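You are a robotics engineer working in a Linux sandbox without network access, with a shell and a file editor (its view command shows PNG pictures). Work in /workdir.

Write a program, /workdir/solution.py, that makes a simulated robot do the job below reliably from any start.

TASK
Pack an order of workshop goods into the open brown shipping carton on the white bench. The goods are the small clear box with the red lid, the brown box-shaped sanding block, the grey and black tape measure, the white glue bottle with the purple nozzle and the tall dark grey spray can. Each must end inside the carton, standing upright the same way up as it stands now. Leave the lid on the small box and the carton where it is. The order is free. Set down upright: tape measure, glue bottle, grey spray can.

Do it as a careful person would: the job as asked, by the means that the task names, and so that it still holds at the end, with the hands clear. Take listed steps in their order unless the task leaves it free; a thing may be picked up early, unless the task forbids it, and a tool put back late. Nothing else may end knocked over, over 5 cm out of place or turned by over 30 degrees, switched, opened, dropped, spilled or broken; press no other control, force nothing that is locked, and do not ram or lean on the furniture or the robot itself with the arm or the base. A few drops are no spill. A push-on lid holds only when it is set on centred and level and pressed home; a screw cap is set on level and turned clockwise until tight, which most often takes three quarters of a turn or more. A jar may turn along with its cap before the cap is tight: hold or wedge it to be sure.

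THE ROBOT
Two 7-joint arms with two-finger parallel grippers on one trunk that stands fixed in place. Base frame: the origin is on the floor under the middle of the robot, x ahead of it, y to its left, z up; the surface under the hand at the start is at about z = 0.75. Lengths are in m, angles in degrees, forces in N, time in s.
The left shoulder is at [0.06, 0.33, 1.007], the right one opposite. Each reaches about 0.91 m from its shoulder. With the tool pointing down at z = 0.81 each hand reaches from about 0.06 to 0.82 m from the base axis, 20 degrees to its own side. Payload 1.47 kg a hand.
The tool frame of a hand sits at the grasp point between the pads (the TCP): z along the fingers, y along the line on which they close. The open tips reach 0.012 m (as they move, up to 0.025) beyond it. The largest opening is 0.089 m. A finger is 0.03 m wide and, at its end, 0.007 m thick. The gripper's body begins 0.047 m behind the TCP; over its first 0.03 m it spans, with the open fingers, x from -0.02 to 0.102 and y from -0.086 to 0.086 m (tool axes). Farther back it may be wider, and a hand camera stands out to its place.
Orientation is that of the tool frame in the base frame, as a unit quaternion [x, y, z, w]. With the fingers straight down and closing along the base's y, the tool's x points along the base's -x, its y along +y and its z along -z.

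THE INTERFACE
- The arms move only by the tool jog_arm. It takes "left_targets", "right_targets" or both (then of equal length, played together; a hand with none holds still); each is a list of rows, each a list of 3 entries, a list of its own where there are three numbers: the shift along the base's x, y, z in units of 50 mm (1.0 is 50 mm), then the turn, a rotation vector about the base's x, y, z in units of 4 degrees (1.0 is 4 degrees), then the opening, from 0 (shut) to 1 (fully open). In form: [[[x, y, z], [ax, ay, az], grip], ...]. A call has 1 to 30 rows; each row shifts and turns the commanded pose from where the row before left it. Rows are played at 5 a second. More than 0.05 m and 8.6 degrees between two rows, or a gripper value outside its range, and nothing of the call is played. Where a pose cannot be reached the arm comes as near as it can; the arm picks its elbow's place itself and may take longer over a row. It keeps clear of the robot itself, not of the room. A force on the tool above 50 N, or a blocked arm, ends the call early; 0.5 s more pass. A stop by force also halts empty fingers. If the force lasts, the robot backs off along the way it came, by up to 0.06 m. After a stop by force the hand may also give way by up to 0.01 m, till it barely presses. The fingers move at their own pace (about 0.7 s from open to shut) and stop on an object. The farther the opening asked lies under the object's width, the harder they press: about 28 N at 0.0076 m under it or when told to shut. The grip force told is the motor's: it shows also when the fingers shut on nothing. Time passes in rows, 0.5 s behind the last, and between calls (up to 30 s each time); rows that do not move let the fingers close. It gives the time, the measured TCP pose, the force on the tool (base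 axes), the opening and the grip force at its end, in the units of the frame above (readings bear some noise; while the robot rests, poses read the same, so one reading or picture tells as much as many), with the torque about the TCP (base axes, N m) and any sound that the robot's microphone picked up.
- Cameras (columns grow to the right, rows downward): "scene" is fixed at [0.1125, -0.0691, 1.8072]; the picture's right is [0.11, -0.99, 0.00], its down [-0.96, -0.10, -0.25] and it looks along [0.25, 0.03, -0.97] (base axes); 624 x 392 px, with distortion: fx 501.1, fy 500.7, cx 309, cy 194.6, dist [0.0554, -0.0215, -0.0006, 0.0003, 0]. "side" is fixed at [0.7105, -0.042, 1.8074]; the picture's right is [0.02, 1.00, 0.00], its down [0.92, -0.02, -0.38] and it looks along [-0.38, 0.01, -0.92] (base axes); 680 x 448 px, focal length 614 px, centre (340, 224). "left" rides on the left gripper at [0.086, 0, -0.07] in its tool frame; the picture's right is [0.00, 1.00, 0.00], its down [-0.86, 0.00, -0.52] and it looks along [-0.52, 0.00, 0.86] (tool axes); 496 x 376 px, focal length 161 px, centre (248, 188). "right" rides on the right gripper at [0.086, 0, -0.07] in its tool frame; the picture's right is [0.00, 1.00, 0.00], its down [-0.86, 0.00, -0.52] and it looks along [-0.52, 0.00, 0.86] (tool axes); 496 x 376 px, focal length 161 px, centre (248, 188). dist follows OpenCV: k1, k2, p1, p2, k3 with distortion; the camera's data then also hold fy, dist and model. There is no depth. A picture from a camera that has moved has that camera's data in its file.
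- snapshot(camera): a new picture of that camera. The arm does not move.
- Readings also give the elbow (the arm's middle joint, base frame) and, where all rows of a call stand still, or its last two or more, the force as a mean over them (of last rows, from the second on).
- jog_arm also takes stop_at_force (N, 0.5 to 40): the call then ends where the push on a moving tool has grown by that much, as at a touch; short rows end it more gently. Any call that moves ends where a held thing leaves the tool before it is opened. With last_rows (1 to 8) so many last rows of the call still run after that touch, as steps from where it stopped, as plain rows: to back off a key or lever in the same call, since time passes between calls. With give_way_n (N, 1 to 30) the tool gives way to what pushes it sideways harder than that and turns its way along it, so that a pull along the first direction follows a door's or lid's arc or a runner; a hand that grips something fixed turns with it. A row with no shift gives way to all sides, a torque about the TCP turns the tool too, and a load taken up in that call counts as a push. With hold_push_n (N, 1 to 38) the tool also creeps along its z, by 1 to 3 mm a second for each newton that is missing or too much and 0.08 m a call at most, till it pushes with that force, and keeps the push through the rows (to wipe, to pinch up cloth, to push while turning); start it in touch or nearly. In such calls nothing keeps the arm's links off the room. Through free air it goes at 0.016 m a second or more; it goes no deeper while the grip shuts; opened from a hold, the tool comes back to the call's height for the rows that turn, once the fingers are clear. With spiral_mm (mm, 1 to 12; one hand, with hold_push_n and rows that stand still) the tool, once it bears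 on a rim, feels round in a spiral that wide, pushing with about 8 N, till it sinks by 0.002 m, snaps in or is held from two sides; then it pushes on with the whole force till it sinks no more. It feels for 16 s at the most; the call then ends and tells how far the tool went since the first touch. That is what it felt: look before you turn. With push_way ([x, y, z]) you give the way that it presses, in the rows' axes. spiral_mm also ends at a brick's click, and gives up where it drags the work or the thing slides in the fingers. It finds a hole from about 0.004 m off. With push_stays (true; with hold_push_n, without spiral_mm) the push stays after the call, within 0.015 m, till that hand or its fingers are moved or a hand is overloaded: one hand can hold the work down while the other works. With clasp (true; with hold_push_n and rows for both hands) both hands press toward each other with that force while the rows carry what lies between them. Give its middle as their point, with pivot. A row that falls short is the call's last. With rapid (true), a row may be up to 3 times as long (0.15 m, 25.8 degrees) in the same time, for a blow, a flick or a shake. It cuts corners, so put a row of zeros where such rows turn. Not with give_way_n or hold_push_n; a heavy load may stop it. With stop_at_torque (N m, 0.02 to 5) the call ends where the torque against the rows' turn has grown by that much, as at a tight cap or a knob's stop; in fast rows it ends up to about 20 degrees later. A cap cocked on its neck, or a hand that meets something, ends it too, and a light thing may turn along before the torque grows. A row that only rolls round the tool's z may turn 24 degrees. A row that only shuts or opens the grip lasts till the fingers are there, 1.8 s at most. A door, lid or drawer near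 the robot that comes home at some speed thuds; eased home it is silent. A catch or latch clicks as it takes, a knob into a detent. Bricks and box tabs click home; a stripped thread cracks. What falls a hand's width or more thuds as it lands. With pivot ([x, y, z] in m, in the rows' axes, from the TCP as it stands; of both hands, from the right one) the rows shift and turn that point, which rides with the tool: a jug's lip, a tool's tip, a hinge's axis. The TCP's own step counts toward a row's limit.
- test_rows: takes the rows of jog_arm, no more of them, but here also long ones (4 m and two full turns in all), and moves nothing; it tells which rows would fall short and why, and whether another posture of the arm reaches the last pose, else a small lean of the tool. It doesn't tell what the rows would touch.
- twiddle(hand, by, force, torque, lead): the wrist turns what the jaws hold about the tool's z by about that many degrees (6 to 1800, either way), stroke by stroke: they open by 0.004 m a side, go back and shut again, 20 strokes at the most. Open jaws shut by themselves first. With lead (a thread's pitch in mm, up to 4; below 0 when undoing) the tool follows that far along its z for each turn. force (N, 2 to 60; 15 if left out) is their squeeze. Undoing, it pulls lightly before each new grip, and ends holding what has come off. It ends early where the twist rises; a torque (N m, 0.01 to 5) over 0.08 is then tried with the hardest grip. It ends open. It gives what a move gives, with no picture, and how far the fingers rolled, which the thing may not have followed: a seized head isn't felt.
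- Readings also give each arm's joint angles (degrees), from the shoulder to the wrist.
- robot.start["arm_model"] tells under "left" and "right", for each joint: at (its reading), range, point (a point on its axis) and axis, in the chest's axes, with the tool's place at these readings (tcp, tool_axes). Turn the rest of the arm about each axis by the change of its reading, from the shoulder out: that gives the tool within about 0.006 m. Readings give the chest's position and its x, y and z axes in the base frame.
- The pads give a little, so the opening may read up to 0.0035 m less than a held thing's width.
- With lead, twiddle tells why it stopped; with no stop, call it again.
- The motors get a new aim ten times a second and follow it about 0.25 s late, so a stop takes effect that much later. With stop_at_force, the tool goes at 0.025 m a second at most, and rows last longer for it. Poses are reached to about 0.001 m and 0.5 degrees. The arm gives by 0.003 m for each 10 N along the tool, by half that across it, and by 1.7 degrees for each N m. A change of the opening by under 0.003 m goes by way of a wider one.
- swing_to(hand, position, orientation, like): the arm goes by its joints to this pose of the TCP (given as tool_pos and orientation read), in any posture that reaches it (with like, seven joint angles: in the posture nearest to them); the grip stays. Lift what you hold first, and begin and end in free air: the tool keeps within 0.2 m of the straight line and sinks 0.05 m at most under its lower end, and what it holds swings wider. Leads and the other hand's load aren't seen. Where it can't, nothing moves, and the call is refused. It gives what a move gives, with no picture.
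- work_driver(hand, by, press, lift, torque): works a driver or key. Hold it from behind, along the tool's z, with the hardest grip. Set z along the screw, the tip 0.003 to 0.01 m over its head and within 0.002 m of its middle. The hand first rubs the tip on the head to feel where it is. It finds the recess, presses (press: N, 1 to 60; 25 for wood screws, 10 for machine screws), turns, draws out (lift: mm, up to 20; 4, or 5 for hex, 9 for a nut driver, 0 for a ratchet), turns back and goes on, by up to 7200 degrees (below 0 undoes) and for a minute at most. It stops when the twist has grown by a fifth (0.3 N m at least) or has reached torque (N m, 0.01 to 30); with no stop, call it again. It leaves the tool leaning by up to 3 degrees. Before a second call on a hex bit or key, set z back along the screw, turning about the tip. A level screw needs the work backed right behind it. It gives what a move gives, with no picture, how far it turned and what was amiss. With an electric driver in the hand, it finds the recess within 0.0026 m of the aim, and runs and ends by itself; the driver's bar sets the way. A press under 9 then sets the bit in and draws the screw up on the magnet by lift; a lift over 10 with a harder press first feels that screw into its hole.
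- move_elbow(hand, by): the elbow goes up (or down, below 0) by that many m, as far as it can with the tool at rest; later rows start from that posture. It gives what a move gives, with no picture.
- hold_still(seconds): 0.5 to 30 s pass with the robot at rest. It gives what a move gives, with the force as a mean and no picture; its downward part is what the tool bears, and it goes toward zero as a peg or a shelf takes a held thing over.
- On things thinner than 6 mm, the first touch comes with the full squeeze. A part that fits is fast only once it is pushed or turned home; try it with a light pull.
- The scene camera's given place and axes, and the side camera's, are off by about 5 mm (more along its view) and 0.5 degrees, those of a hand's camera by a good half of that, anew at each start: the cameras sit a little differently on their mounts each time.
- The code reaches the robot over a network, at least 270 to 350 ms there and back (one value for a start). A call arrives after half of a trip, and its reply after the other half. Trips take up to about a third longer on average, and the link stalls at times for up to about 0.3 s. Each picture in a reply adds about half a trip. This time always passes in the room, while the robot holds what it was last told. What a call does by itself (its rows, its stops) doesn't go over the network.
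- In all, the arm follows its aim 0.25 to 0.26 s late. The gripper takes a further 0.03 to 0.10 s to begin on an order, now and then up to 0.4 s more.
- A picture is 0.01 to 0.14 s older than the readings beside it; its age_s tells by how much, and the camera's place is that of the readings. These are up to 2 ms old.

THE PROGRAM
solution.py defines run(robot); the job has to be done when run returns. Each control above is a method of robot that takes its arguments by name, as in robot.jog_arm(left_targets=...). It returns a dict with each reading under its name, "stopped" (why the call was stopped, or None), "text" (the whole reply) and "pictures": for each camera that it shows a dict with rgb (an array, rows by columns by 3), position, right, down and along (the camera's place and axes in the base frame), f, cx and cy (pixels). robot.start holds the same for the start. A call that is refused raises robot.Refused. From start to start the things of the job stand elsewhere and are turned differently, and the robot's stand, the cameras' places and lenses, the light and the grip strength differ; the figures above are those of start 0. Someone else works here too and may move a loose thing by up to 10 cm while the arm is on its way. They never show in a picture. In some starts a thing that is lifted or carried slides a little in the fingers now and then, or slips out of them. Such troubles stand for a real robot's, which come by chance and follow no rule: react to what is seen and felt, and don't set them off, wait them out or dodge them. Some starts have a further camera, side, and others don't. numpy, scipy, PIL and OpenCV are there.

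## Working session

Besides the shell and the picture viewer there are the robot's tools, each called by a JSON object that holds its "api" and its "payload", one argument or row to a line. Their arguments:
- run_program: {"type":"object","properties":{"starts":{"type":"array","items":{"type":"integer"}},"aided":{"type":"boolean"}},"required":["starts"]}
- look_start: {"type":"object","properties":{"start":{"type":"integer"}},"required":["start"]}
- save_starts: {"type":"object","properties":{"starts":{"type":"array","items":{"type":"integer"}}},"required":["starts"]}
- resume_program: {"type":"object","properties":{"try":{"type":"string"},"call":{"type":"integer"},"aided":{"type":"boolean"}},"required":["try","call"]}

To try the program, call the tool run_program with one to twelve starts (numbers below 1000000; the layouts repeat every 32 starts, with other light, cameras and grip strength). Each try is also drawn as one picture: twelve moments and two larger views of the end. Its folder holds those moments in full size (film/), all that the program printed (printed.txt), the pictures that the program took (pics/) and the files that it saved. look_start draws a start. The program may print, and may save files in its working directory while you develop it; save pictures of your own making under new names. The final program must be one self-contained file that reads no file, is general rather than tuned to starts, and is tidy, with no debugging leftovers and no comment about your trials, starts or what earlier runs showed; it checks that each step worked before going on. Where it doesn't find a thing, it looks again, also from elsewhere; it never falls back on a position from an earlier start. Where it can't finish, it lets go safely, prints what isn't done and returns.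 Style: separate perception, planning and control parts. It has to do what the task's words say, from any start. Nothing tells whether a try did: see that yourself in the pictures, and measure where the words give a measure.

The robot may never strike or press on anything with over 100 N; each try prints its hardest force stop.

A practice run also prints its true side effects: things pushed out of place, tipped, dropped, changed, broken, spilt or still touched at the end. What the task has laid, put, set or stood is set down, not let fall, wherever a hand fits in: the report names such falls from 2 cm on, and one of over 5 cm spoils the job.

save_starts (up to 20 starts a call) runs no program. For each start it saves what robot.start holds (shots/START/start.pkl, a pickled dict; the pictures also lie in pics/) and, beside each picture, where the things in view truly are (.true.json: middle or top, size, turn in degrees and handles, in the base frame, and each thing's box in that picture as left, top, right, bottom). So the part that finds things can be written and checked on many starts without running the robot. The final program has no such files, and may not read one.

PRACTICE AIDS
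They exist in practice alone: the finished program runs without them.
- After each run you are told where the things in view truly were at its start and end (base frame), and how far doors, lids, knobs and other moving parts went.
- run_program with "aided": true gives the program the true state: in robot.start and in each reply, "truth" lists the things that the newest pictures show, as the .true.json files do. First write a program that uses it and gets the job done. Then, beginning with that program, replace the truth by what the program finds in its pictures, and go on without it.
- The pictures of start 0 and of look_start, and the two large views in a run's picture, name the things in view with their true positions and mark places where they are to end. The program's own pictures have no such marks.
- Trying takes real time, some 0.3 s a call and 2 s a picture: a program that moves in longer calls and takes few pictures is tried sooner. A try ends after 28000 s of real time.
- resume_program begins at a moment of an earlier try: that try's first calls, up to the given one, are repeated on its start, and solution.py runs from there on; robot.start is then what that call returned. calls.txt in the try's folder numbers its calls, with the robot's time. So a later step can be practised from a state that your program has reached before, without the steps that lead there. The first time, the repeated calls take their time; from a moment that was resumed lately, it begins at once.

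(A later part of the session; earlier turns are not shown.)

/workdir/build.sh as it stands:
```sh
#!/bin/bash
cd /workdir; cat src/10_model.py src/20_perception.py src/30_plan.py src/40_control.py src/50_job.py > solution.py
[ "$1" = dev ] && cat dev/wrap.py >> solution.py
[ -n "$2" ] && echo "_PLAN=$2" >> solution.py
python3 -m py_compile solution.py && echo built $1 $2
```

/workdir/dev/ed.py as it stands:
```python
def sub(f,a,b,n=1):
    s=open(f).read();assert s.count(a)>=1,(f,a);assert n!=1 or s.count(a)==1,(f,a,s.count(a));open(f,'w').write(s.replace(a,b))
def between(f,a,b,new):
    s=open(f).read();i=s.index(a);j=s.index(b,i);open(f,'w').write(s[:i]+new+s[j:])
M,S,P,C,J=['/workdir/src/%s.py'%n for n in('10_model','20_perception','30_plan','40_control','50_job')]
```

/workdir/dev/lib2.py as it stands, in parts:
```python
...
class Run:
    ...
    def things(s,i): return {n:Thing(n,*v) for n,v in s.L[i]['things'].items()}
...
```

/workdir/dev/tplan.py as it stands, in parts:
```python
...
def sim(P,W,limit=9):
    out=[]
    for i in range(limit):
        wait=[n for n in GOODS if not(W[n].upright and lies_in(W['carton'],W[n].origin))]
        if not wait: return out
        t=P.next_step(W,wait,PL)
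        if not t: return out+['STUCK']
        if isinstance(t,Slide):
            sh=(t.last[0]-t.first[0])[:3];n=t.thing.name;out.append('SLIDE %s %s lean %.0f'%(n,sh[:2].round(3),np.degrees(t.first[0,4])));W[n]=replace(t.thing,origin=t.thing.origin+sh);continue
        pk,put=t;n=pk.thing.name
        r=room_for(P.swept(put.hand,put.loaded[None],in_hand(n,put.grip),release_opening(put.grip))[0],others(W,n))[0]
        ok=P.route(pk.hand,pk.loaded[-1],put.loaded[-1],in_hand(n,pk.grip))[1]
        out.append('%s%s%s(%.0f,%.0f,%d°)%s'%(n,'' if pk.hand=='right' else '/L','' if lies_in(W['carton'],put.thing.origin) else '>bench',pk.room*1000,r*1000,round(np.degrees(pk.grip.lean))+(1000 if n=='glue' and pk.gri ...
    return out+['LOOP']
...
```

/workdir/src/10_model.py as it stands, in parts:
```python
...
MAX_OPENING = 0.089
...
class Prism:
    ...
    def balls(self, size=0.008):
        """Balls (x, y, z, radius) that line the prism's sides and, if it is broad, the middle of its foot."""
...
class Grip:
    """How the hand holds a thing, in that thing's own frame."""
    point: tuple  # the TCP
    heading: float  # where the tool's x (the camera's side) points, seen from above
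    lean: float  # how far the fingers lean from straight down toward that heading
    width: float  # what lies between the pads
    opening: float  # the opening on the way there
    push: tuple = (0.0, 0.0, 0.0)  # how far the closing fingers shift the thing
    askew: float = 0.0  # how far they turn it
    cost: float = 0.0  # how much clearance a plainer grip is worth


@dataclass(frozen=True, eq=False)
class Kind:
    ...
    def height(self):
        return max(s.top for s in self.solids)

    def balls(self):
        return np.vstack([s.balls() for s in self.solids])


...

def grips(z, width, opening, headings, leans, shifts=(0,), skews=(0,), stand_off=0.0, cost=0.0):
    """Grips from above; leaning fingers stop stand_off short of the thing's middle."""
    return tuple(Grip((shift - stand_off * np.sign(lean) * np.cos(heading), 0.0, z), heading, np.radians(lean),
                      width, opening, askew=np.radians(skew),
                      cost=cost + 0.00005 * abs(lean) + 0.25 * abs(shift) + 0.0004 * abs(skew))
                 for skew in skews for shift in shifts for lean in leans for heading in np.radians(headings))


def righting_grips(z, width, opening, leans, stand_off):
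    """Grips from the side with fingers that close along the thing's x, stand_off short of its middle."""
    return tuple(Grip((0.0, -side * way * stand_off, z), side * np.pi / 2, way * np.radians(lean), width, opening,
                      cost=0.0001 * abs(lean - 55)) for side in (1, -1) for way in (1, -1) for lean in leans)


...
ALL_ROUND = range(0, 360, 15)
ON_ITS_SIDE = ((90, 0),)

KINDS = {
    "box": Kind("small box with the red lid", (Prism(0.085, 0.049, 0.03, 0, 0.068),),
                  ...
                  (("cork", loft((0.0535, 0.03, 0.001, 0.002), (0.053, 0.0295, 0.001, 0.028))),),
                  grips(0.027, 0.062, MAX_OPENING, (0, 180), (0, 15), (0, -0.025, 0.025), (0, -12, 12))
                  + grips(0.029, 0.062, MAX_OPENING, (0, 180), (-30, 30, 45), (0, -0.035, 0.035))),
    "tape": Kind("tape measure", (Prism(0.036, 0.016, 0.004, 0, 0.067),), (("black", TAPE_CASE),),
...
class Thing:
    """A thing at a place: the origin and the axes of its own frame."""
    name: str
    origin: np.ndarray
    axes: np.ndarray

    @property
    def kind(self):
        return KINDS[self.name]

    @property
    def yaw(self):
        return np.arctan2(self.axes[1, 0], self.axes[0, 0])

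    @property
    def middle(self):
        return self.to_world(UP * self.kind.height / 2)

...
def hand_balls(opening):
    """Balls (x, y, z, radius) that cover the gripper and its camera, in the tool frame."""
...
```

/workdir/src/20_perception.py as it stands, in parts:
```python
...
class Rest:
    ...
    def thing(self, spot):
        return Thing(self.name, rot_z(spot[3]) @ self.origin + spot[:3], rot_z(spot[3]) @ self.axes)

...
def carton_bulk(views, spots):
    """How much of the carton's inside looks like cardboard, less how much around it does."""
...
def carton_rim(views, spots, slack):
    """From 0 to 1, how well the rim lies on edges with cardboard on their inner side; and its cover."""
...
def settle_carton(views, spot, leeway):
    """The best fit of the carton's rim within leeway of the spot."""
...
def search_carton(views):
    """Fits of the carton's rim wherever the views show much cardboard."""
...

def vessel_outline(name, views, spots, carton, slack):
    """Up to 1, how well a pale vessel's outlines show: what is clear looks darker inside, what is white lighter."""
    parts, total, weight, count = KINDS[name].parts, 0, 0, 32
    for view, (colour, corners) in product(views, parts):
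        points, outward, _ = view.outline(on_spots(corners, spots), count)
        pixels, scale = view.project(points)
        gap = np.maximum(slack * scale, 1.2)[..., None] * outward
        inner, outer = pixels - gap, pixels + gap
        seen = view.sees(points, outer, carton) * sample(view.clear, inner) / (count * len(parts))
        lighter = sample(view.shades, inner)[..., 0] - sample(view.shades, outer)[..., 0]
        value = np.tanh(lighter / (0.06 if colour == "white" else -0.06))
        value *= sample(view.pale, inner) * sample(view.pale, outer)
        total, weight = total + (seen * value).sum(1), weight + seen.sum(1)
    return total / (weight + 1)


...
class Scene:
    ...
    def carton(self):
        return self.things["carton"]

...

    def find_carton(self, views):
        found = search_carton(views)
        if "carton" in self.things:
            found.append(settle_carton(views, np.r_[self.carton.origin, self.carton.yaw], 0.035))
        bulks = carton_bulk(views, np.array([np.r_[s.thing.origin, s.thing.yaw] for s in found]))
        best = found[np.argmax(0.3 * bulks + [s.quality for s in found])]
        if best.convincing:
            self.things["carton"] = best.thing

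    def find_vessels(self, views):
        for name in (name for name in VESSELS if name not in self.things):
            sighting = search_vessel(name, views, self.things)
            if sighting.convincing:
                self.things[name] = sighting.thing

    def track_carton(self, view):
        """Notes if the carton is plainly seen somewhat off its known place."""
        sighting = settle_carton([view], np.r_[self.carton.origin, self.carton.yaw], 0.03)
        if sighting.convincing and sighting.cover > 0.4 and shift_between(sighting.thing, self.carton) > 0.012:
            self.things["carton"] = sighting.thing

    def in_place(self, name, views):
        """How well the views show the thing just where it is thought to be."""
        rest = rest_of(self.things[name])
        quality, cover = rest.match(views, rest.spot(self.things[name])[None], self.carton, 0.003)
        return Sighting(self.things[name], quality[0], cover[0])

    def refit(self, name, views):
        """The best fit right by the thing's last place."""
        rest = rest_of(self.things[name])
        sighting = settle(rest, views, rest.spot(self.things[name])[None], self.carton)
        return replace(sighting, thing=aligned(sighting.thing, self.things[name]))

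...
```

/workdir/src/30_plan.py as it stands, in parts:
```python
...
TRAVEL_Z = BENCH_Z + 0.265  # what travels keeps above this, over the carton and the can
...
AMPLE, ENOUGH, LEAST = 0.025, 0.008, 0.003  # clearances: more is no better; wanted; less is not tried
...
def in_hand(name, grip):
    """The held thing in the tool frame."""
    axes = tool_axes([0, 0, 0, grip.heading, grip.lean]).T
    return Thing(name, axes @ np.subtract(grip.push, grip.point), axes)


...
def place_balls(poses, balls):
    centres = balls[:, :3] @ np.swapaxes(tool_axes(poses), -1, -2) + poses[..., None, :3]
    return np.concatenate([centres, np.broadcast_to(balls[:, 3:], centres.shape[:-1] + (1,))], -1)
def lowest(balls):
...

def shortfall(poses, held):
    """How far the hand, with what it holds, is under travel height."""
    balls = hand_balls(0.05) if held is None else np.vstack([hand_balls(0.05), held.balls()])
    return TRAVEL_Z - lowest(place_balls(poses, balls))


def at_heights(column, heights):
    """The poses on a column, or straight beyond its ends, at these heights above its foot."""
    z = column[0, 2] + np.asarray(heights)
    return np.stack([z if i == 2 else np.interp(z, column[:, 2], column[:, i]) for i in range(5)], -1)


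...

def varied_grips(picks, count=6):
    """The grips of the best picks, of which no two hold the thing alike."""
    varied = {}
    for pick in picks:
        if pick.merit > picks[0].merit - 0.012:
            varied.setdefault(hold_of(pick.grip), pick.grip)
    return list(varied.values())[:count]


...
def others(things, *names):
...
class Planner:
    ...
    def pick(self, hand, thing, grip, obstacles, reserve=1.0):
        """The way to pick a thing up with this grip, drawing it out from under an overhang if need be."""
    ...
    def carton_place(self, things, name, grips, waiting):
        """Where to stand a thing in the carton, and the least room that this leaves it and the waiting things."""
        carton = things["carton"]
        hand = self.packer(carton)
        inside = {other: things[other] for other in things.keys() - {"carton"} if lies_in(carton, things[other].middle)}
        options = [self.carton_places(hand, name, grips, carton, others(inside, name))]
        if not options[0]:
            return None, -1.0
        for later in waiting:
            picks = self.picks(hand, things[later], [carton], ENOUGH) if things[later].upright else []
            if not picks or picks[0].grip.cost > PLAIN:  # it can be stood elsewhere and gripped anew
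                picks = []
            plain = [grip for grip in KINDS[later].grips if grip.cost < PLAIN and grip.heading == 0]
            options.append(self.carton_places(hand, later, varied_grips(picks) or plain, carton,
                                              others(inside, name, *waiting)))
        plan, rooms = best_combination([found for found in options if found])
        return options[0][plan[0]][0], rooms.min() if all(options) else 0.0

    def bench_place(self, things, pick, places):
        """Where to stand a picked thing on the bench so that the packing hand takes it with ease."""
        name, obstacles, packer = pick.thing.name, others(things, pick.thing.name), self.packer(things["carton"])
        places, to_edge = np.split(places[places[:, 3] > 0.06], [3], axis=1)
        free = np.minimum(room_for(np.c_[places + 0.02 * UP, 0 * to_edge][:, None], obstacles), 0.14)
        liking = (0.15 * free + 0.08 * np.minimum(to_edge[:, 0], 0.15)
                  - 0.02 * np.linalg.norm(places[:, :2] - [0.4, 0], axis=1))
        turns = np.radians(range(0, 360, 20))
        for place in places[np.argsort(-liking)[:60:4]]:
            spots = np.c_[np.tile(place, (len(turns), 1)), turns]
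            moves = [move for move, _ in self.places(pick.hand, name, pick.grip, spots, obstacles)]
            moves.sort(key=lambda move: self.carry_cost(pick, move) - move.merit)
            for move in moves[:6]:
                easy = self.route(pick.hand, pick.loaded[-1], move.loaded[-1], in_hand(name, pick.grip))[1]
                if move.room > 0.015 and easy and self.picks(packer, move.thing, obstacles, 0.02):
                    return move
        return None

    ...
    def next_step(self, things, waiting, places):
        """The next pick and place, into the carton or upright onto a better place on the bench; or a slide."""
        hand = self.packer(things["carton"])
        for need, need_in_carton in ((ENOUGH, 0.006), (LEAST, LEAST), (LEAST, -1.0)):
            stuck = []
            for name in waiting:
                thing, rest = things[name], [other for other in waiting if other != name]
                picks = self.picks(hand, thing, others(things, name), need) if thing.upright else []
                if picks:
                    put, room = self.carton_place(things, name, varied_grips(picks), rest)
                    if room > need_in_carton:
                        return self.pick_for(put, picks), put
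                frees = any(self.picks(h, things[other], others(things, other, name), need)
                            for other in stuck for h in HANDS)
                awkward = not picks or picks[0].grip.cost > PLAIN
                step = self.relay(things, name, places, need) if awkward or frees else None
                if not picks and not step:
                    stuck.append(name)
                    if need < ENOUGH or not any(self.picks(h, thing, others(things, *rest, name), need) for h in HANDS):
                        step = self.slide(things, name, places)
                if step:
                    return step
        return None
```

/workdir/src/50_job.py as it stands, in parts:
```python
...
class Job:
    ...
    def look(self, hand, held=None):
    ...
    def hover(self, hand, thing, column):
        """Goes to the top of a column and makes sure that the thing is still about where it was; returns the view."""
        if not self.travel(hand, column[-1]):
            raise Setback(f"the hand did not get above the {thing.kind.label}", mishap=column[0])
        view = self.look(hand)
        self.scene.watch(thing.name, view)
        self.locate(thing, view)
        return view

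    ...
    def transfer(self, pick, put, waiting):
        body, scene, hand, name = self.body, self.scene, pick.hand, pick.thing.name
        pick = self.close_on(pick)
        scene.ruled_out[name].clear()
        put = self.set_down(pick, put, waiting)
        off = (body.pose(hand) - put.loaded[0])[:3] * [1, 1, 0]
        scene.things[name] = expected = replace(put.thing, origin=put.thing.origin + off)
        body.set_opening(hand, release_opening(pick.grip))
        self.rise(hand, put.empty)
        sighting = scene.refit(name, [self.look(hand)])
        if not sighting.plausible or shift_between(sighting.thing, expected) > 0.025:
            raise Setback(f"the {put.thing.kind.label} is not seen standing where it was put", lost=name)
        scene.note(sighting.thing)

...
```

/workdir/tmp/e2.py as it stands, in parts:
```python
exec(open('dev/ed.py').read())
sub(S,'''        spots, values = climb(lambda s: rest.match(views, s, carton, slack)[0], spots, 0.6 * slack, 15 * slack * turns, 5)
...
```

```bash
cd /workdir && cat > tmp/e3.py <<'EOF'
exec(open('dev/ed.py').read())
sub(M,'''    cost: float = 0.0  # how much clearance a plainer grip is worth
''','''    cost: float = 0.0  # how much clearance a plainer grip is worth
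    sag: float = 0.0  # how much lower the thing hangs if it pivots between the pads
''')
between(M,'def grips(z,','def righting_grips','''def grips(z, width, opening, headings, leans, shifts=(0,), skews=(0,), stand_off=0.0, cost=0.0, sag=0.0):
    """Grips from above; leaning fingers stop stand_off short of the thing's middle."""
    return tuple(Grip((shift - stand_off * np.sign(lean) * np.cos(heading), 0.0, z), heading, np.radians(lean),
                      width, opening, askew=np.radians(skew), sag=sag,
                      cost=cost + 0.00005 * abs(lean) + 0.25 * abs(shift) + 0.0004 * abs(skew))
                 for skew in skews for shift in shifts for lean in leans for heading in np.radians(headings))


''')
sub(M,'''                  grips(0.027, 0.062, MAX_OPENING, (0, 180), (0, 15), (0, -0.025, 0.025), (0, -12, 12))
                  + grips(0.029, 0.062, MAX_OPENING, (0, 180), (-30, 30, 45), (0, -0.035, 0.035))),''',
'''                  grips(0.027, 0.062, MAX_OPENING, (0, 180), (0, 15), skews=(0, -12, 12))
                  + grips(0.029, 0.062, MAX_OPENING, (0, 180), (-30, 30, 45))
                  + grips(0.027, 0.062, MAX_OPENING, (0, 180), (0, 15), (-0.025, 0.025), (0, -12, 12), **OFF_CENTRE)
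                  + grips(0.029, 0.062, MAX_OPENING, (0, 180), (-30, 30, 45), (-0.035, 0.035), **OFF_CENTRE)),''')
sub(M,'ON_ITS_SIDE = ((90, 0),)\n','ON_ITS_SIDE = ((90, 0),)\nOFF_CENTRE = {"cost": 0.012, "sag": 0.06}  # a shallow grip beside the middle lets a long thing swing down\n')
sub(M,'''    origin: np.ndarray
    axes: np.ndarray

''','''    origin: np.ndarray
    axes: np.ndarray
    sag: float = 0.0  # of a held thing: as for its grip

''')
sub(P,'''    return Thing(name, axes @ np.subtract(grip.push, grip.point), axes)''','''    return Thing(name, axes @ np.subtract(grip.push, grip.point), axes, grip.sag)''')
between(P,'def shortfall(','def at_heights','''def shortfall(poses, held):
    """How far the hand, with what it holds, is under travel height."""
    low = lowest(place_balls(poses, hand_balls(0.05)))
    if held is not None:
        low = np.minimum(low, lowest(place_balls(poses, held.balls())) - held.sag)
    return TRAVEL_Z - low


''')
sub(P,'''            picks = self.picks(hand, things[later], [carton], ENOUGH) if things[later].upright else []
            if not picks''','''            picks = steady(self.picks(hand, things[later], [carton], ENOUGH)) if things[later].upright else []
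            if not picks''')
sub(P,'''def varied_grips(''','''def steady(picks):
    return [pick for pick in picks if not pick.grip.sag]


def varied_grips(''')
sub(P,'''                picks = self.picks(hand, thing, others(things, name), need) if thing.upright else []
                if picks:
''','''                picks = self.picks(hand, thing, others(things, name), need) if thing.upright else []
                if need_in_carton > 0:
                    picks = steady(picks)
                if picks:
''')
sub(P,'''                if move.room > 0.015 and easy and self.picks(packer, move.thing, obstacles, 0.02):''','''                if move.room > 0.015 and easy and steady(self.picks(packer, move.thing, obstacles, 0.02)):''')
between(S,'    def find_carton(self','    def find_vessels','''    def find_carton(self, views):
        found = search_carton(views)
        if "carton" in self.things:
            found.append(settle_carton(views, np.r_[self.carton.origin, self.carton.yaw], 0.035))
        best = likeliest_carton(views, found)
        if best.convincing:
            self.things["carton"] = best.thing

''')
between(S,'    def track_carton(self','    def in_place','''    def track_carton(self, view):
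        """Notes if the carton is plainly seen off its known place."""
        spot = np.r_[self.carton.origin, self.carton.yaw]
        (quality,), (cover,) = carton_rim([view], spot[None], 0.005)
        if cover > 0.25 and quality < 0.25:
            farther = search_carton([view]) if quality < 0.14 else []
            best = likeliest_carton([view], [settle_carton([view], spot, 0.03)] + farther)
            if best.quality > max(0.3, quality + 0.15) and np.linalg.norm(best.thing.origin - spot[:3]) < 0.15:
                self.things["carton"] = best.thing

''')
sub(S,'''def vessel_outline(''','''def likeliest_carton(views, sightings):
    bulks = carton_bulk(views, np.array([np.r_[s.thing.origin, s.thing.yaw] for s in sightings]))
    return sightings[np.argmax(0.3 * bulks + [s.quality for s in sightings])]


def vessel_outline(''')
sub(J,'''        sighting = scene.refit(name, [self.look(hand)])
''','''        view = self.look(hand)
        scene.track_carton(view)
        sighting = scene.refit(name, [view])
''')
EOF
python3 tmp/e3.py && ./build.sh dev && awk 'length>120{print FILENAME": "FNR": "$0}' src/*; sed -i 's/(%.0f,%.0f,%d°)%s/(%.0f,%.0f,%d°)%s/; s/'"'"''"'"' if ok else '"'"'!route'"'"'))/('"'"''"'"' if ok else '"'"'!route'"'"')+('"'"'!SAG'"'"' if pk.grip.sag else '"'"''"'"')))/' dev/tplan.py; grep -c SAG dev/tplan.py; ls shots | tr '\n' ' '
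(python3 dev/tplan.py 0 1 3 4 5 6 7 8 9 10 11 12 13 15 16 > tmp/p1.txt 2>&1 &  python3 dev/tplan.py 17 18 19 20 21 22 23 24 25 26 27 28 29 30 31 46 > tmp/p2.txt 2>&1; wait); cat tmp/p1.txt tmp/p2.txt
```

```text
built dev
1
0 1 10 11 12 13 15 16 17 18 19 20 21 22 23 24 25 26 27 28 29 3 30 31 4 46 5 6 7 8 9 0 box(25,10,0°) block(25,16,0°) tape(19,17,0°) glue(24,16,-1035°) can(25,23,15°) 24s
1 box(25,10,0°) block(25,12,0°) tape(25,18,0°) glue(10,10,1030°) can(25,23,15°) 20s
3 block(10,18,15°) box(25,10,0°) tape(25,18,0°) glue/L>bench(25,47,1030°) glue(25,20,-1035°) can(25,22,0°) 36s
4 box(25,10,0°) block(20,15,0°) tape/L>bench(12,59,30°) tape(25,18,0°) glue/L>bench(25,35,1030°) glue(25,20,-1035°) can(25,20,0°) 28s
5 box(25,23,0°) block(21,12,0°) tape(25,12,30°) glue(25,19,1030°) can(25,21,0°) 22s
6 box(25,23,0°) block(25,8,0°) tape(25,13,0°) glue/L>bench(25,33,1030°) glue(25,20,-1035°) can(25,18,30°) 24s
7 box(24,10,0°) block(25,16,0°) tape(25,18,0°) glue(25,20,-1035°) can(25,20,0°) 17s
8 box(25,13,0°) block>bench(24,27,15°)!SAG block(25,12,0°) tape(25,15,0°) glue(25,19,-1035°) can(25,18,15°) 18s
9 box(24,10,0°) block(24,16,0°) tape(25,18,0°) glue(25,10,1030°) can(25,21,15°) 15s
10 box(25,16,0°) block(21,12,0°) tape(25,16,0°) glue(25,19,30°) can(25,18,0°) 16s
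11 box(25,13,0°) block(8,11,0°) tape(25,12,30°) glue(25,30,30°) can(25,20,30°) 16s
12 box(25,10,0°) block(25,14,0°) tape(25,18,0°) glue(11,19,1030°) can(25,20,0°) 16s
13 box(25,13,0°) block(25,12,0°) tape(25,14,-30°) glue(25,22,1045°) can(25,22,0°) 16s
15 block>bench(8,66,15°) tape(15,23,30°) box(25,10,0°) block(25,11,0°) glue(25,20,-1035°) can(25,27,0°) 50s
16 box(25,16,0°) block(18,10,0°) tape(25,10,0°) glue(25,26,30°) can(25,22,30°) 13s
17 box(25,10,0°) block(25,12,0°) tape(25,18,0°) glue(25,27,30°) can(25,21,15°) 19s
18 box(25,23,0°) block(25,7,0°) tape(25,13,0°) glue(25,16,30°) can(25,22,30°) 16s
19 box(25,13,0°) block(25,12,0°) tape(25,15,0°) glue(25,20,-1035°) can(25,22,0°) 21s
20 box(25,23,0°) block(11,6,15°) tape(16,7,-15°) glue(19,17,1045°) can(25,20,15°) 18s
21 box(25,23,0°) SLIDE block [-0.047  0.009] lean -17 block(22,12,0°) tape(25,11,0°) glue(25,15,-1035°) can(25,21,30°) 24s
22 box(25,16,0°) block(17,10,0°) tape(25,15,0°) glue(25,24,1045°) can(25,22,30°) 17s
23 box(25,23,0°) block(21,12,0°) tape(22,13,0°) glue(25,18,1030°) can(25,22,30°) 18s
24 box(25,23,0°) block(25,12,0°) tape(12,7,-15°) glue(25,19,1030°) can(25,18,15°) 17s
25 box(24,10,0°) SLIDE block [-0.028  0.08 ] lean -17 block(10,15,0°) tape(25,18,0°) glue(15,19,1045°) can(25,20,15°) 27s
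26 box(25,10,0°) block(9,11,30°) tape(23,12,30°) glue(25,21,-1035°) can(25,23,0°) 19s
27 box(25,10,0°) block(25,10,0°) tape(25,16,0°) glue(16,15,-1035°) can(25,23,15°) 13s
28 box(25,23,0°) block(22,12,0°) tape(25,15,0°) glue(25,18,-1035°) can(25,15,15°) 15s
29 box(25,16,0°) block(21,12,0°) tape(25,17,0°) glue(25,18,1045°) can(25,18,30°) 16s
30 box(25,16,0°) block(25,12,0°) tape(25,17,0°) glue(25,20,-1035°) can(25,18,0°) 18s
31 box(25,11,0°) block(25,12,15°) tape(25,11,15°) glue(25,20,-1035°) can(25,22,30°) 15s
46 box(25,16,0°) block(25,12,0°) tape(25,17,0°) glue(25,19,-1035°) can(25,22,0°) 18s
```

{"api": "run_program", "payload": {
  "starts": [42,50,52,53,40,47,43,58],
  "aided": true
}}

```text
start 42: the program ran to its end; ended at 373 s after 118 calls; force stops 0; side effects: none; picture: runs/026_start42/film.png
truly, at the start (base frame, m): peg box middle [0.35, -0.29, 0.78], turned -90.0 degrees; carton top [0.662, -0.17, 0.756], turned 94.0 degrees; sanding block middle [0.368, -0.011, 0.765], turned -88.0 degrees; tape measure middle [0.471, 0.16, 0.783], turned 73.0 degrees; glue bottle middle [0.398, 0.318, 0.837], turned 165.0 degrees; grey primer can middle [0.461, 0.033, 0.857], turned -142.0 degrees; lid middle [0.35, -0.29, 0.809], turned -90.0 degrees; open cardboard box middle [0.665, -0.168, 0.86], turned 94.0 degrees; tiny coir wisp middle [0.266, -0.398, 0.754]
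truly, at the end (base frame, m): peg box middle [0.703, -0.107, 0.786], turned -101.0 degrees; carton top [0.662, -0.17, 0.756], turned 94.0 degrees; sanding block middle [0.629, -0.249, 0.771], turned -131.0 degrees; tape measure middle [0.599, -0.092, 0.789], turned -26.0 degrees; glue bottle middle [0.724, -0.264, 0.843], turned 113.0 degrees; grey primer can middle [0.59, -0.163, 0.863], turned -138.0 degrees; narrow coir offcut middle [0.305, -0.632, 0.753], its own corners [[0.263, -0.627, 0.753], [0.275, -0.659, 0.753], [0.343, -0.635, 0.753], [0.339, -0.608, 0.753]], 100% lying open; pointed coir offcut middle [0.267, -0.632, 0.751], its own corners [[0.189, -0.634, 0.751], [0.189, -0.64, 0.751], [0.347, -0.633, 0.751], [0.342, -0.604, 0.751]], 100% lying open; coir fluff middle [0.237, -0.733, 0.758]; shaggy coir mat middle [0.367, -0.718, 0.751], its own corners [[0.171, -0.682, 0.748], [0.179, -0.755, 0.749], [0.558, -0.761, 0.752], [0.563, -0.676, 0.752]], 100% lying open; pale coir ply middle [0.415, -0.479, 0.752], its own corners [[0.246, -0.415, 0.752], [0.249, -0.514, 0.752], [0.582, -0.576, 0.752], [0.587, -0.393, 0.752]], 100% lying open; long coir sheet middle [0.425, -0.479, 0.751], its own corners [[0.226, -0.414, 0.751], [0.228, -0.514, 0.751], [0.622, -0.576, 0.751], [0.629, -0.396, 0.751]], 100% lying open; tiny coir wisp middle [0.266, -0.398, 0.754]
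372 All goods stand in the carton.

start 50: the program ran to its end; ended at 385 s after 123 calls; force stops 0; side effects: none; picture: runs/026_start50/film.png
truly, at the start (base frame, m): peg box middle [0.35, -0.34, 0.78], turned -90.0 degrees; carton top [0.696, -0.222, 0.756], turned 179.0 degrees; sanding block middle [0.395, -0.179, 0.765], turned -136.0 degrees; tape measure middle [0.391, 0.065, 0.783], turned 135.0 degrees; glue bottle middle [0.536, 0.237, 0.837], turned -70.0 degrees; grey primer can middle [0.394, 0.348, 0.857], turned 168.0 degrees; lid middle [0.35, -0.34, 0.809], turned -90.0 degrees; open cardboard box middle [0.694, -0.219, 0.86], turned 179.0 degrees; measuring jug middle [0.685, 0.24, 0.822], turned -30.0 degrees; long coir sheet middle [0.425, -0.529, 0.751], its own corners [[0.226, -0.464, 0.751], [0.228, -0.564, 0.751], [0.622, -0.626, 0.751], [0.629, -0.446, 0.751]], 100% lying open; pale coir ply middle [0.415, -0.529, 0.752], its own corners [[0.246, -0.465, 0.752], [0.249, -0.564, 0.752], [0.582, -0.626, 0.752], [0.587, -0.443, 0.752]], 100% lying open; latex dish middle [0.7, 0.065, 0.775], turned -90.0 degrees; tiny coir wisp middle [0.266, -0.448, 0.754]
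truly, at the end (base frame, m): peg box middle [0.76, -0.18, 0.786], turned -166.0 degrees; carton top [0.696, -0.222, 0.756], turned 179.0 degrees; sanding block middle [0.621, -0.263, 0.771], turned -135.0 degrees; tape measure middle [0.596, -0.176, 0.789], turned 134.0 degrees; glue bottle middle [0.793, -0.268, 0.843], turned -156.0 degrees; grey primer can middle [0.711, -0.287, 0.863], turned 48.0 degrees; narrow coir offcut middle [0.305, -0.682, 0.753], its own corners [[0.263, -0.677, 0.753], [0.275, -0.709, 0.753], [0.343, -0.685, 0.753], [0.339, -0.658, 0.753]], 100% lying open; pointed coir offcut middle [0.267, -0.682, 0.751], its own corners [[0.189, -0.684, 0.751], [0.189, -0.69, 0.751], [0.347, -0.683, 0.751], [0.342, -0.654, 0.751]], 100% lying open; tiny coir wisp middle [0.266, -0.448, 0.754]; pale coir ply middle [0.415, -0.529, 0.752], its own corners [[0.246, -0.465, 0.752], [0.249, -0.564, 0.752], [0.582, -0.626, 0.752], [0.587, -0.443, 0.752]], 100% lying open; long coir sheet middle [0.425, -0.529, 0.751], its own corners [[0.226, -0.464, 0.751], [0.228, -0.564, 0.751], [0.622, -0.626, 0.751], [0.629, -0.446, 0.751]], 100% lying open; coir fluff middle [0.237, -0.783, 0.758]; shaggy coir mat middle [0.367, -0.768, 0.751], its own corners [[0.171, -0.732, 0.748], [0.178, -0.805, 0.749], [0.558, -0.811, 0.752], [0.563, -0.726, 0.752]], 100% lying open
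252 Looking again: this grip on the glue bottle lacks room.
385 All goods stand in the carton.

start 52: the program ran to its end; ended at 386 s after 122 calls; force stops 0; side effects: none; picture: runs/026_start52/film.png
truly, at the start (base frame, m): peg box middle [0.35, -0.34, 0.78], turned -90.0 degrees; carton top [0.72, -0.254, 0.756], turned 9.0 degrees; sanding block middle [0.477, 0.027, 0.765], turned 165.0 degrees; tape measure middle [0.478, 0.114, 0.783], turned 180.0 degrees; glue bottle middle [0.465, 0.179, 0.837], turned -8.0 degrees; grey primer can middle [0.458, 0.301, 0.857], turned 167.0 degrees; lid middle [0.35, -0.34, 0.809], turned -90.0 degrees; open cardboard box middle [0.722, -0.257, 0.86], turned 9.0 degrees; tiny coir wisp middle [0.266, -0.448, 0.754]; pale coir ply middle [0.415, -0.529, 0.752], its own corners [[0.246, -0.465, 0.752], [0.249, -0.564, 0.752], [0.582, -0.626, 0.752], [0.587, -0.443, 0.752]], 100% lying open; measuring jug middle [0.685, 0.24, 0.822], turned -30.0 degrees; long coir sheet middle [0.425, -0.529, 0.751], its own corners [[0.226, -0.464, 0.751], [0.228, -0.564, 0.751], [0.622, -0.626, 0.751], [0.629, -0.446, 0.751]], 100% lying open; latex dish middle [0.7, 0.065, 0.775], turned -90.0 degrees
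truly, at the end (base frame, m): peg box middle [0.776, -0.209, 0.786], turned -156.0 degrees; carton top [0.72, -0.254, 0.756], turned 9.0 degrees; sanding block middle [0.656, -0.304, 0.771], turned -125.0 degrees; tape measure middle [0.626, -0.199, 0.789], turned -140.0 degrees; glue bottle middle [0.827, -0.297, 0.843], turned -31.0 degrees; grey primer can middle [0.749, -0.328, 0.863], turned 37.0 degrees; narrow coir offcut middle [0.305, -0.682, 0.753], its own corners [[0.263, -0.677, 0.753], [0.275, -0.709, 0.753], [0.343, -0.685, 0.753], [0.339, -0.658, 0.753]], 100% lying open; pointed coir offcut middle [0.267, -0.682, 0.751], its own corners [[0.189, -0.684, 0.751], [0.189, -0.69, 0.751], [0.347, -0.683, 0.751], [0.342, -0.654, 0.751]], 100% lying open; pale coir ply middle [0.415, -0.529, 0.752], its own corners [[0.246, -0.465, 0.752], [0.249, -0.564, 0.752], [0.582, -0.626, 0.752], [0.587, -0.443, 0.752]], 100% lying open; tiny coir wisp middle [0.266, -0.448, 0.754]; long coir sheet middle [0.425, -0.529, 0.751], its own corners [[0.226, -0.464, 0.751], [0.228, -0.564, 0.751], [0.622, -0.626, 0.751], [0.629, -0.446, 0.751]], 100% lying open; coir fluff middle [0.237, -0.783, 0.758]; shaggy coir mat middle [0.367, -0.768, 0.751], its own corners [[0.171, -0.732, 0.748], [0.178, -0.805, 0.749], [0.558, -0.811, 0.752], [0.563, -0.726, 0.752]], 100% lying open
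386 All goods stand in the carton.

start 53: the program ran to its end; ended at 1097 s after 410 calls; force stops 0; side effects: primer can tipped; primer can on the floor; picture: runs/026_start53/film.png
truly, at the start (base frame, m): peg box middle [0.35, -0.34, 0.78], turned -90.0 degrees; carton top [0.62, -0.151, 0.756], turned -90.0 degrees; sanding block middle [0.417, -0.069, 0.765], turned 77.0 degrees; tape measure middle [0.482, 0.121, 0.783], turned -122.0 degrees; glue bottle middle [0.382, 0.072, 0.837], turned -24.0 degrees; grey primer can middle [0.38, 0.373, 0.857], turned -104.0 degrees; open cardboard box middle [0.617, -0.153, 0.86], turned -90.0 degrees; lid middle [0.35, -0.34, 0.809], turned -90.0 degrees; long coir sheet middle [0.425, -0.529, 0.751], its own corners [[0.226, -0.464, 0.751], [0.228, -0.564, 0.751], [0.622, -0.626, 0.751], [0.629, -0.446, 0.751]], 100% lying open; pale coir ply middle [0.415, -0.529, 0.752], its own corners [[0.246, -0.465, 0.752], [0.249, -0.564, 0.752], [0.582, -0.626, 0.752], [0.587, -0.443, 0.752]], 100% lying open; tiny coir wisp middle [0.266, -0.448, 0.754]; measuring jug middle [0.685, 0.24, 0.822], turned -30.0 degrees
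truly, at the end (base frame, m): peg box middle [0.579, -0.097, 0.786], turned -76.0 degrees; sanding block middle [0.664, -0.239, 0.771], turned -45.0 degrees; tape measure middle [0.57, -0.231, 0.789], turned -120.0 degrees; glue bottle middle [0.676, -0.05, 0.843], turned 57.0 degrees; grey primer can middle [0.207, 0.67, 0.026], turned 30.0 degrees; narrow coir offcut middle [0.305, -0.682, 0.753], its own corners [[0.263, -0.677, 0.753], [0.275, -0.709, 0.753], [0.343, -0.685, 0.753], [0.339, -0.658, 0.753]], 100% lying open; pointed coir offcut middle [0.267, -0.682, 0.751], its own corners [[0.189, -0.684, 0.751], [0.189, -0.69, 0.751], [0.347, -0.683, 0.751], [0.342, -0.654, 0.751]], 100% lying open; pale coir ply middle [0.415, -0.529, 0.752], its own corners [[0.246, -0.465, 0.752], [0.249, -0.564, 0.752], [0.582, -0.626, 0.752], [0.587, -0.443, 0.752]], 100% lying open; tiny coir wisp middle [0.266, -0.448, 0.754]; long coir sheet middle [0.425, -0.529, 0.751], its own corners [[0.226, -0.464, 0.751], [0.228, -0.564, 0.751], [0.622, -0.626, 0.751], [0.629, -0.446, 0.751]], 100% lying open; coir fluff middle [0.237, -0.783, 0.758]; shaggy coir mat middle [0.367, -0.768, 0.751], its own corners [[0.171, -0.732, 0.748], [0.179, -0.805, 0.749], [0.558, -0.811, 0.752], [0.563, -0.726, 0.752]], 100% lying open
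330 Looking again: the glue bottle slipped out of the fingers.
449 Looking again: the glue bottle slipped out of the fingers.
627 Looking again: the glue bottle slipped out of the fingers.
740 Looking again: the spray can slipped out of the fingers.
1096 Not standing in the carton: spray can.

start 40: the program ran to its end; ended at 373 s after 119 calls; force stops 0; side effects: none; picture: runs/026_start40/film.png
truly, at the start (base frame, m): peg box middle [0.35, -0.34, 0.78], turned -90.0 degrees; carton top [0.713, -0.227, 0.756], turned 91.0 degrees; sanding block middle [0.399, -0.17, 0.765], turned 172.0 degrees; tape measure middle [0.472, 0.135, 0.783], turned 24.0 degrees; glue bottle middle [0.486, 0.304, 0.837], turned -58.0 degrees; grey primer can middle [0.39, -0.085, 0.857], turned 74.0 degrees; lid middle [0.35, -0.34, 0.809], turned -90.0 degrees; open cardboard box middle [0.716, -0.225, 0.86], turned 91.0 degrees; tiny coir wisp middle [0.266, -0.448, 0.754]; pale coir ply middle [0.415, -0.529, 0.752], its own corners [[0.246, -0.465, 0.752], [0.249, -0.564, 0.752], [0.582, -0.626, 0.752], [0.587, -0.443, 0.752]], 100% lying open; long coir sheet middle [0.425, -0.529, 0.751], its own corners [[0.226, -0.464, 0.751], [0.228, -0.564, 0.751], [0.622, -0.626, 0.751], [0.629, -0.446, 0.751]], 100% lying open; measuring jug middle [0.685, 0.24, 0.822], turned -30.0 degrees
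truly, at the end (base frame, m): peg box middle [0.756, -0.166, 0.786], turned -105.0 degrees; carton top [0.713, -0.227, 0.756], turned 91.0 degrees; sanding block middle [0.677, -0.303, 0.771], turned -132.0 degrees; tape measure middle [0.654, -0.146, 0.789], turned -29.0 degrees; glue bottle middle [0.782, -0.31, 0.843], turned -130.0 degrees; grey primer can middle [0.656, -0.214, 0.863], turned 75.0 degrees; narrow coir offcut middle [0.305, -0.682, 0.753], its own corners [[0.263, -0.677, 0.753], [0.275, -0.709, 0.753], [0.343, -0.685, 0.753], [0.339, -0.658, 0.753]], 100% lying open; pointed coir offcut middle [0.267, -0.682, 0.751], its own corners [[0.189, -0.684, 0.751], [0.189, -0.69, 0.751], [0.347, -0.683, 0.751], [0.342, -0.654, 0.751]], 100% lying open; pale coir ply middle [0.415, -0.529, 0.752], its own corners [[0.246, -0.465, 0.752], [0.249, -0.564, 0.752], [0.582, -0.626, 0.752], [0.587, -0.443, 0.752]], 100% lying open; tiny coir wisp middle [0.266, -0.448, 0.754]; long coir sheet middle [0.425, -0.529, 0.751], its own corners [[0.226, -0.464, 0.751], [0.228, -0.564, 0.751], [0.622, -0.626, 0.751], [0.629, -0.446, 0.751]], 100% lying open; coir fluff middle [0.237, -0.783, 0.758]; shaggy coir mat middle [0.367, -0.768, 0.751], its own corners [[0.171, -0.732, 0.748], [0.178, -0.805, 0.749], [0.558, -0.811, 0.752], [0.563, -0.726, 0.752]], 100% lying open
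373 All goods stand in the carton.

start 47: the program ran to its end; ended at 442 s after 138 calls; force stops 0; side effects: none; picture: runs/026_start47/film.png
truly, at the start (base frame, m): peg box middle [0.35, -0.39, 0.78], turned -90.0 degrees; carton top [0.69, -0.323, 0.756], turned -176.0 degrees; sanding block middle [0.43, -0.129, 0.765], turned -78.0 degrees; tape measure middle [0.527, -0.096, 0.783], turned -155.0 degrees; glue bottle middle [0.518, 0.142, 0.837], turned -38.0 degrees; grey primer can middle [0.511, -0.009, 0.857], turned 119.0 degrees; lid middle [0.35, -0.39, 0.809], turned -90.0 degrees; pale coir ply middle [0.415, -0.579, 0.752], its own corners [[0.246, -0.515, 0.752], [0.249, -0.614, 0.752], [0.582, -0.676, 0.752], [0.587, -0.493, 0.752]], 100% lying open; long coir sheet middle [0.425, -0.579, 0.751], its own corners [[0.226, -0.514, 0.751], [0.228, -0.614, 0.751], [0.622, -0.676, 0.751], [0.629, -0.496, 0.751]], 100% lying open; tiny coir wisp middle [0.266, -0.498, 0.754]; open cardboard box middle [0.688, -0.32, 0.86], turned -176.0 degrees; measuring jug middle [0.685, 0.19, 0.822], turned -30.0 degrees; latex dish middle [0.7, 0.015, 0.775], turned -90.0 degrees; narrow coir offcut middle [0.305, -0.732, 0.753], its own corners [[0.263, -0.727, 0.753], [0.275, -0.759, 0.753], [0.343, -0.735, 0.753], [0.339, -0.708, 0.753]], 100% lying open; pointed coir offcut middle [0.267, -0.732, 0.751], its own corners [[0.189, -0.734, 0.751], [0.189, -0.74, 0.751], [0.347, -0.733, 0.751], [0.342, -0.704, 0.751]], 100% lying open
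truly, at the end (base frame, m): peg box middle [0.744, -0.357, 0.786], turned -11.0 degrees; carton top [0.689, -0.326, 0.756], turned -176.0 degrees; sanding block middle [0.597, -0.278, 0.771], turned 124.0 degrees; tape measure middle [0.611, -0.385, 0.789], turned 33.0 degrees; glue bottle middle [0.769, -0.25, 0.843], turned 65.0 degrees; grey primer can middle [0.686, -0.249, 0.863], turned 107.0 degrees; tiny coir wisp middle [0.266, -0.498, 0.754]; narrow coir offcut middle [0.305, -0.732, 0.753], its own corners [[0.263, -0.727, 0.753], [0.275, -0.759, 0.753], [0.343, -0.735, 0.753], [0.339, -0.708, 0.753]], 100% lying open; pale coir ply middle [0.415, -0.579, 0.752], its own corners [[0.246, -0.515, 0.752], [0.249, -0.614, 0.752], [0.582, -0.676, 0.752], [0.587, -0.493, 0.752]], 100% lying open; pointed coir offcut middle [0.267, -0.732, 0.751], its own corners [[0.189, -0.734, 0.751], [0.189, -0.74, 0.751], [0.347, -0.733, 0.751], [0.342, -0.704, 0.751]], 100% lying open; long coir sheet middle [0.425, -0.579, 0.751], its own corners [[0.226, -0.514, 0.751], [0.228, -0.614, 0.751], [0.622, -0.676, 0.751], [0.629, -0.496, 0.751]], 100% lying open
164 Looking again: the sanding block is no longer between the fingers.
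172 Looking again: the sanding block is at another place now.
442 All goods stand in the carton.

start 43: the program ran to its end; ended at 382 s after 122 calls; force stops 0; side effects: none; picture: runs/026_start43/film.png
truly, at the start (base frame, m): peg box middle [0.35, -0.39, 0.78], turned -90.0 degrees; carton top [0.694, -0.227, 0.756], turned -4.0 degrees; sanding block middle [0.33, -0.204, 0.765], turned 179.0 degrees; tape measure middle [0.349, -0.11, 0.783], turned 167.0 degrees; glue bottle middle [0.551, 0.039, 0.837], turned 48.0 degrees; grey primer can middle [0.426, 0.044, 0.857], turned -86.0 degrees; lid middle [0.35, -0.39, 0.809], turned -90.0 degrees; latex dish middle [0.7, 0.015, 0.775], turned -90.0 degrees; measuring jug middle [0.685, 0.19, 0.822], turned -30.0 degrees; open cardboard box middle [0.696, -0.23, 0.86], turned -4.0 degrees; tiny coir wisp middle [0.266, -0.498, 0.754]; pale coir ply middle [0.415, -0.579, 0.752], its own corners [[0.246, -0.515, 0.752], [0.249, -0.614, 0.752], [0.582, -0.676, 0.752], [0.587, -0.493, 0.752]], 100% lying open; long coir sheet middle [0.425, -0.579, 0.751], its own corners [[0.226, -0.514, 0.751], [0.228, -0.614, 0.751], [0.622, -0.676, 0.751], [0.629, -0.496, 0.751]], 100% lying open
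truly, at the end (base frame, m): peg box middle [0.752, -0.284, 0.786], turned -20.0 degrees; carton top [0.694, -0.227, 0.756], turned -4.0 degrees; sanding block middle [0.623, -0.186, 0.771], turned 131.0 degrees; tape measure middle [0.589, -0.281, 0.789], turned -139.0 degrees; glue bottle middle [0.794, -0.192, 0.843], turned -47.0 degrees; grey primer can middle [0.717, -0.163, 0.863], turned -95.0 degrees; tiny coir wisp middle [0.266, -0.498, 0.754]; narrow coir offcut middle [0.305, -0.732, 0.753], its own corners [[0.263, -0.727, 0.753], [0.275, -0.759, 0.753], [0.343, -0.735, 0.753], [0.339, -0.708, 0.753]], 100% lying open; pale coir ply middle [0.415, -0.579, 0.752], its own corners [[0.246, -0.515, 0.752], [0.249, -0.614, 0.752], [0.582, -0.676, 0.752], [0.587, -0.493, 0.752]], 100% lying open; pointed coir offcut middle [0.267, -0.732, 0.751], its own corners [[0.189, -0.734, 0.751], [0.189, -0.74, 0.751], [0.347, -0.733, 0.751], [0.342, -0.704, 0.751]], 100% lying open; long coir sheet middle [0.425, -0.579, 0.751], its own corners [[0.226, -0.514, 0.751], [0.228, -0.614, 0.751], [0.622, -0.676, 0.751], [0.629, -0.496, 0.751]], 100% lying open
382 All goods stand in the carton.

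start 58: the program ran to its end; ended at 453 s after 142 calls; force stops 0; side effects: none; picture: runs/026_start58/film.png
truly, at the start (base frame, m): peg box middle [0.35, -0.34, 0.78], turned -90.0 degrees; carton top [0.686, -0.279, 0.756], turned -179.0 degrees; sanding block middle [0.434, -0.17, 0.765], turned -70.0 degrees; tape measure middle [0.383, -0.013, 0.783], turned 86.0 degrees; glue bottle middle [0.331, 0.222, 0.837], turned -3.0 degrees; grey primer can middle [0.451, 0.052, 0.857], turned 85.0 degrees; lid middle [0.35, -0.34, 0.809], turned -90.0 degrees; pale coir ply middle [0.415, -0.529, 0.752], its own corners [[0.246, -0.465, 0.752], [0.249, -0.564, 0.752], [0.582, -0.626, 0.752], [0.587, -0.443, 0.752]], 100% lying open; long coir sheet middle [0.425, -0.529, 0.751], its own corners [[0.226, -0.464, 0.751], [0.228, -0.564, 0.751], [0.622, -0.626, 0.751], [0.629, -0.446, 0.751]], 100% lying open; open cardboard box middle [0.684, -0.276, 0.86], turned -179.0 degrees; latex dish middle [0.7, 0.065, 0.775], turned -90.0 degrees; measuring jug middle [0.685, 0.24, 0.822], turned -30.0 degrees; tiny coir wisp middle [0.266, -0.448, 0.754]; narrow coir offcut middle [0.305, -0.682, 0.753], its own corners [[0.263, -0.677, 0.753], [0.275, -0.709, 0.753], [0.343, -0.685, 0.753], [0.339, -0.658, 0.753]], 100% lying open; fine coir wisp middle [0.609, -0.69, 0.754]; pointed coir offcut middle [0.267, -0.682, 0.751], its own corners [[0.189, -0.684, 0.751], [0.189, -0.69, 0.751], [0.347, -0.683, 0.751], [0.342, -0.654, 0.751]], 100% lying open
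truly, at the end (base frame, m): peg box middle [0.621, -0.234, 0.786], turned -13.0 degrees; carton top [0.686, -0.279, 0.756], turned -179.0 degrees; sanding block middle [0.759, -0.318, 0.771], turned -44.0 degrees; tape measure middle [0.619, -0.341, 0.789], turned -103.0 degrees; glue bottle middle [0.685, -0.347, 0.843], turned 118.0 degrees; grey primer can middle [0.766, -0.211, 0.863], turned 86.0 degrees; narrow coir offcut middle [0.305, -0.682, 0.753], its own corners [[0.263, -0.677, 0.753], [0.275, -0.709, 0.753], [0.343, -0.685, 0.753], [0.339, -0.658, 0.753]], 100% lying open; pointed coir offcut middle [0.267, -0.682, 0.751], its own corners [[0.189, -0.684, 0.751], [0.189, -0.69, 0.751], [0.347, -0.683, 0.751], [0.342, -0.654, 0.751]], 100% lying open; tiny coir wisp middle [0.266, -0.448, 0.754]; pale coir ply middle [0.415, -0.529, 0.752], its own corners [[0.246, -0.465, 0.752], [0.249, -0.564, 0.752], [0.582, -0.626, 0.752], [0.587, -0.443, 0.752]], 100% lying open; long coir sheet middle [0.425, -0.529, 0.751], its own corners [[0.226, -0.464, 0.751], [0.228, -0.564, 0.751], [0.622, -0.626, 0.751], [0.629, -0.446, 0.751]], 100% lying open; coir fluff middle [0.237, -0.783, 0.758]; shaggy coir mat middle [0.367, -0.768, 0.751], its own corners [[0.171, -0.732, 0.748], [0.178, -0.805, 0.749], [0.558, -0.811, 0.752], [0.563, -0.726, 0.752]], 100% lying open
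453 All goods stand in the carton.
```

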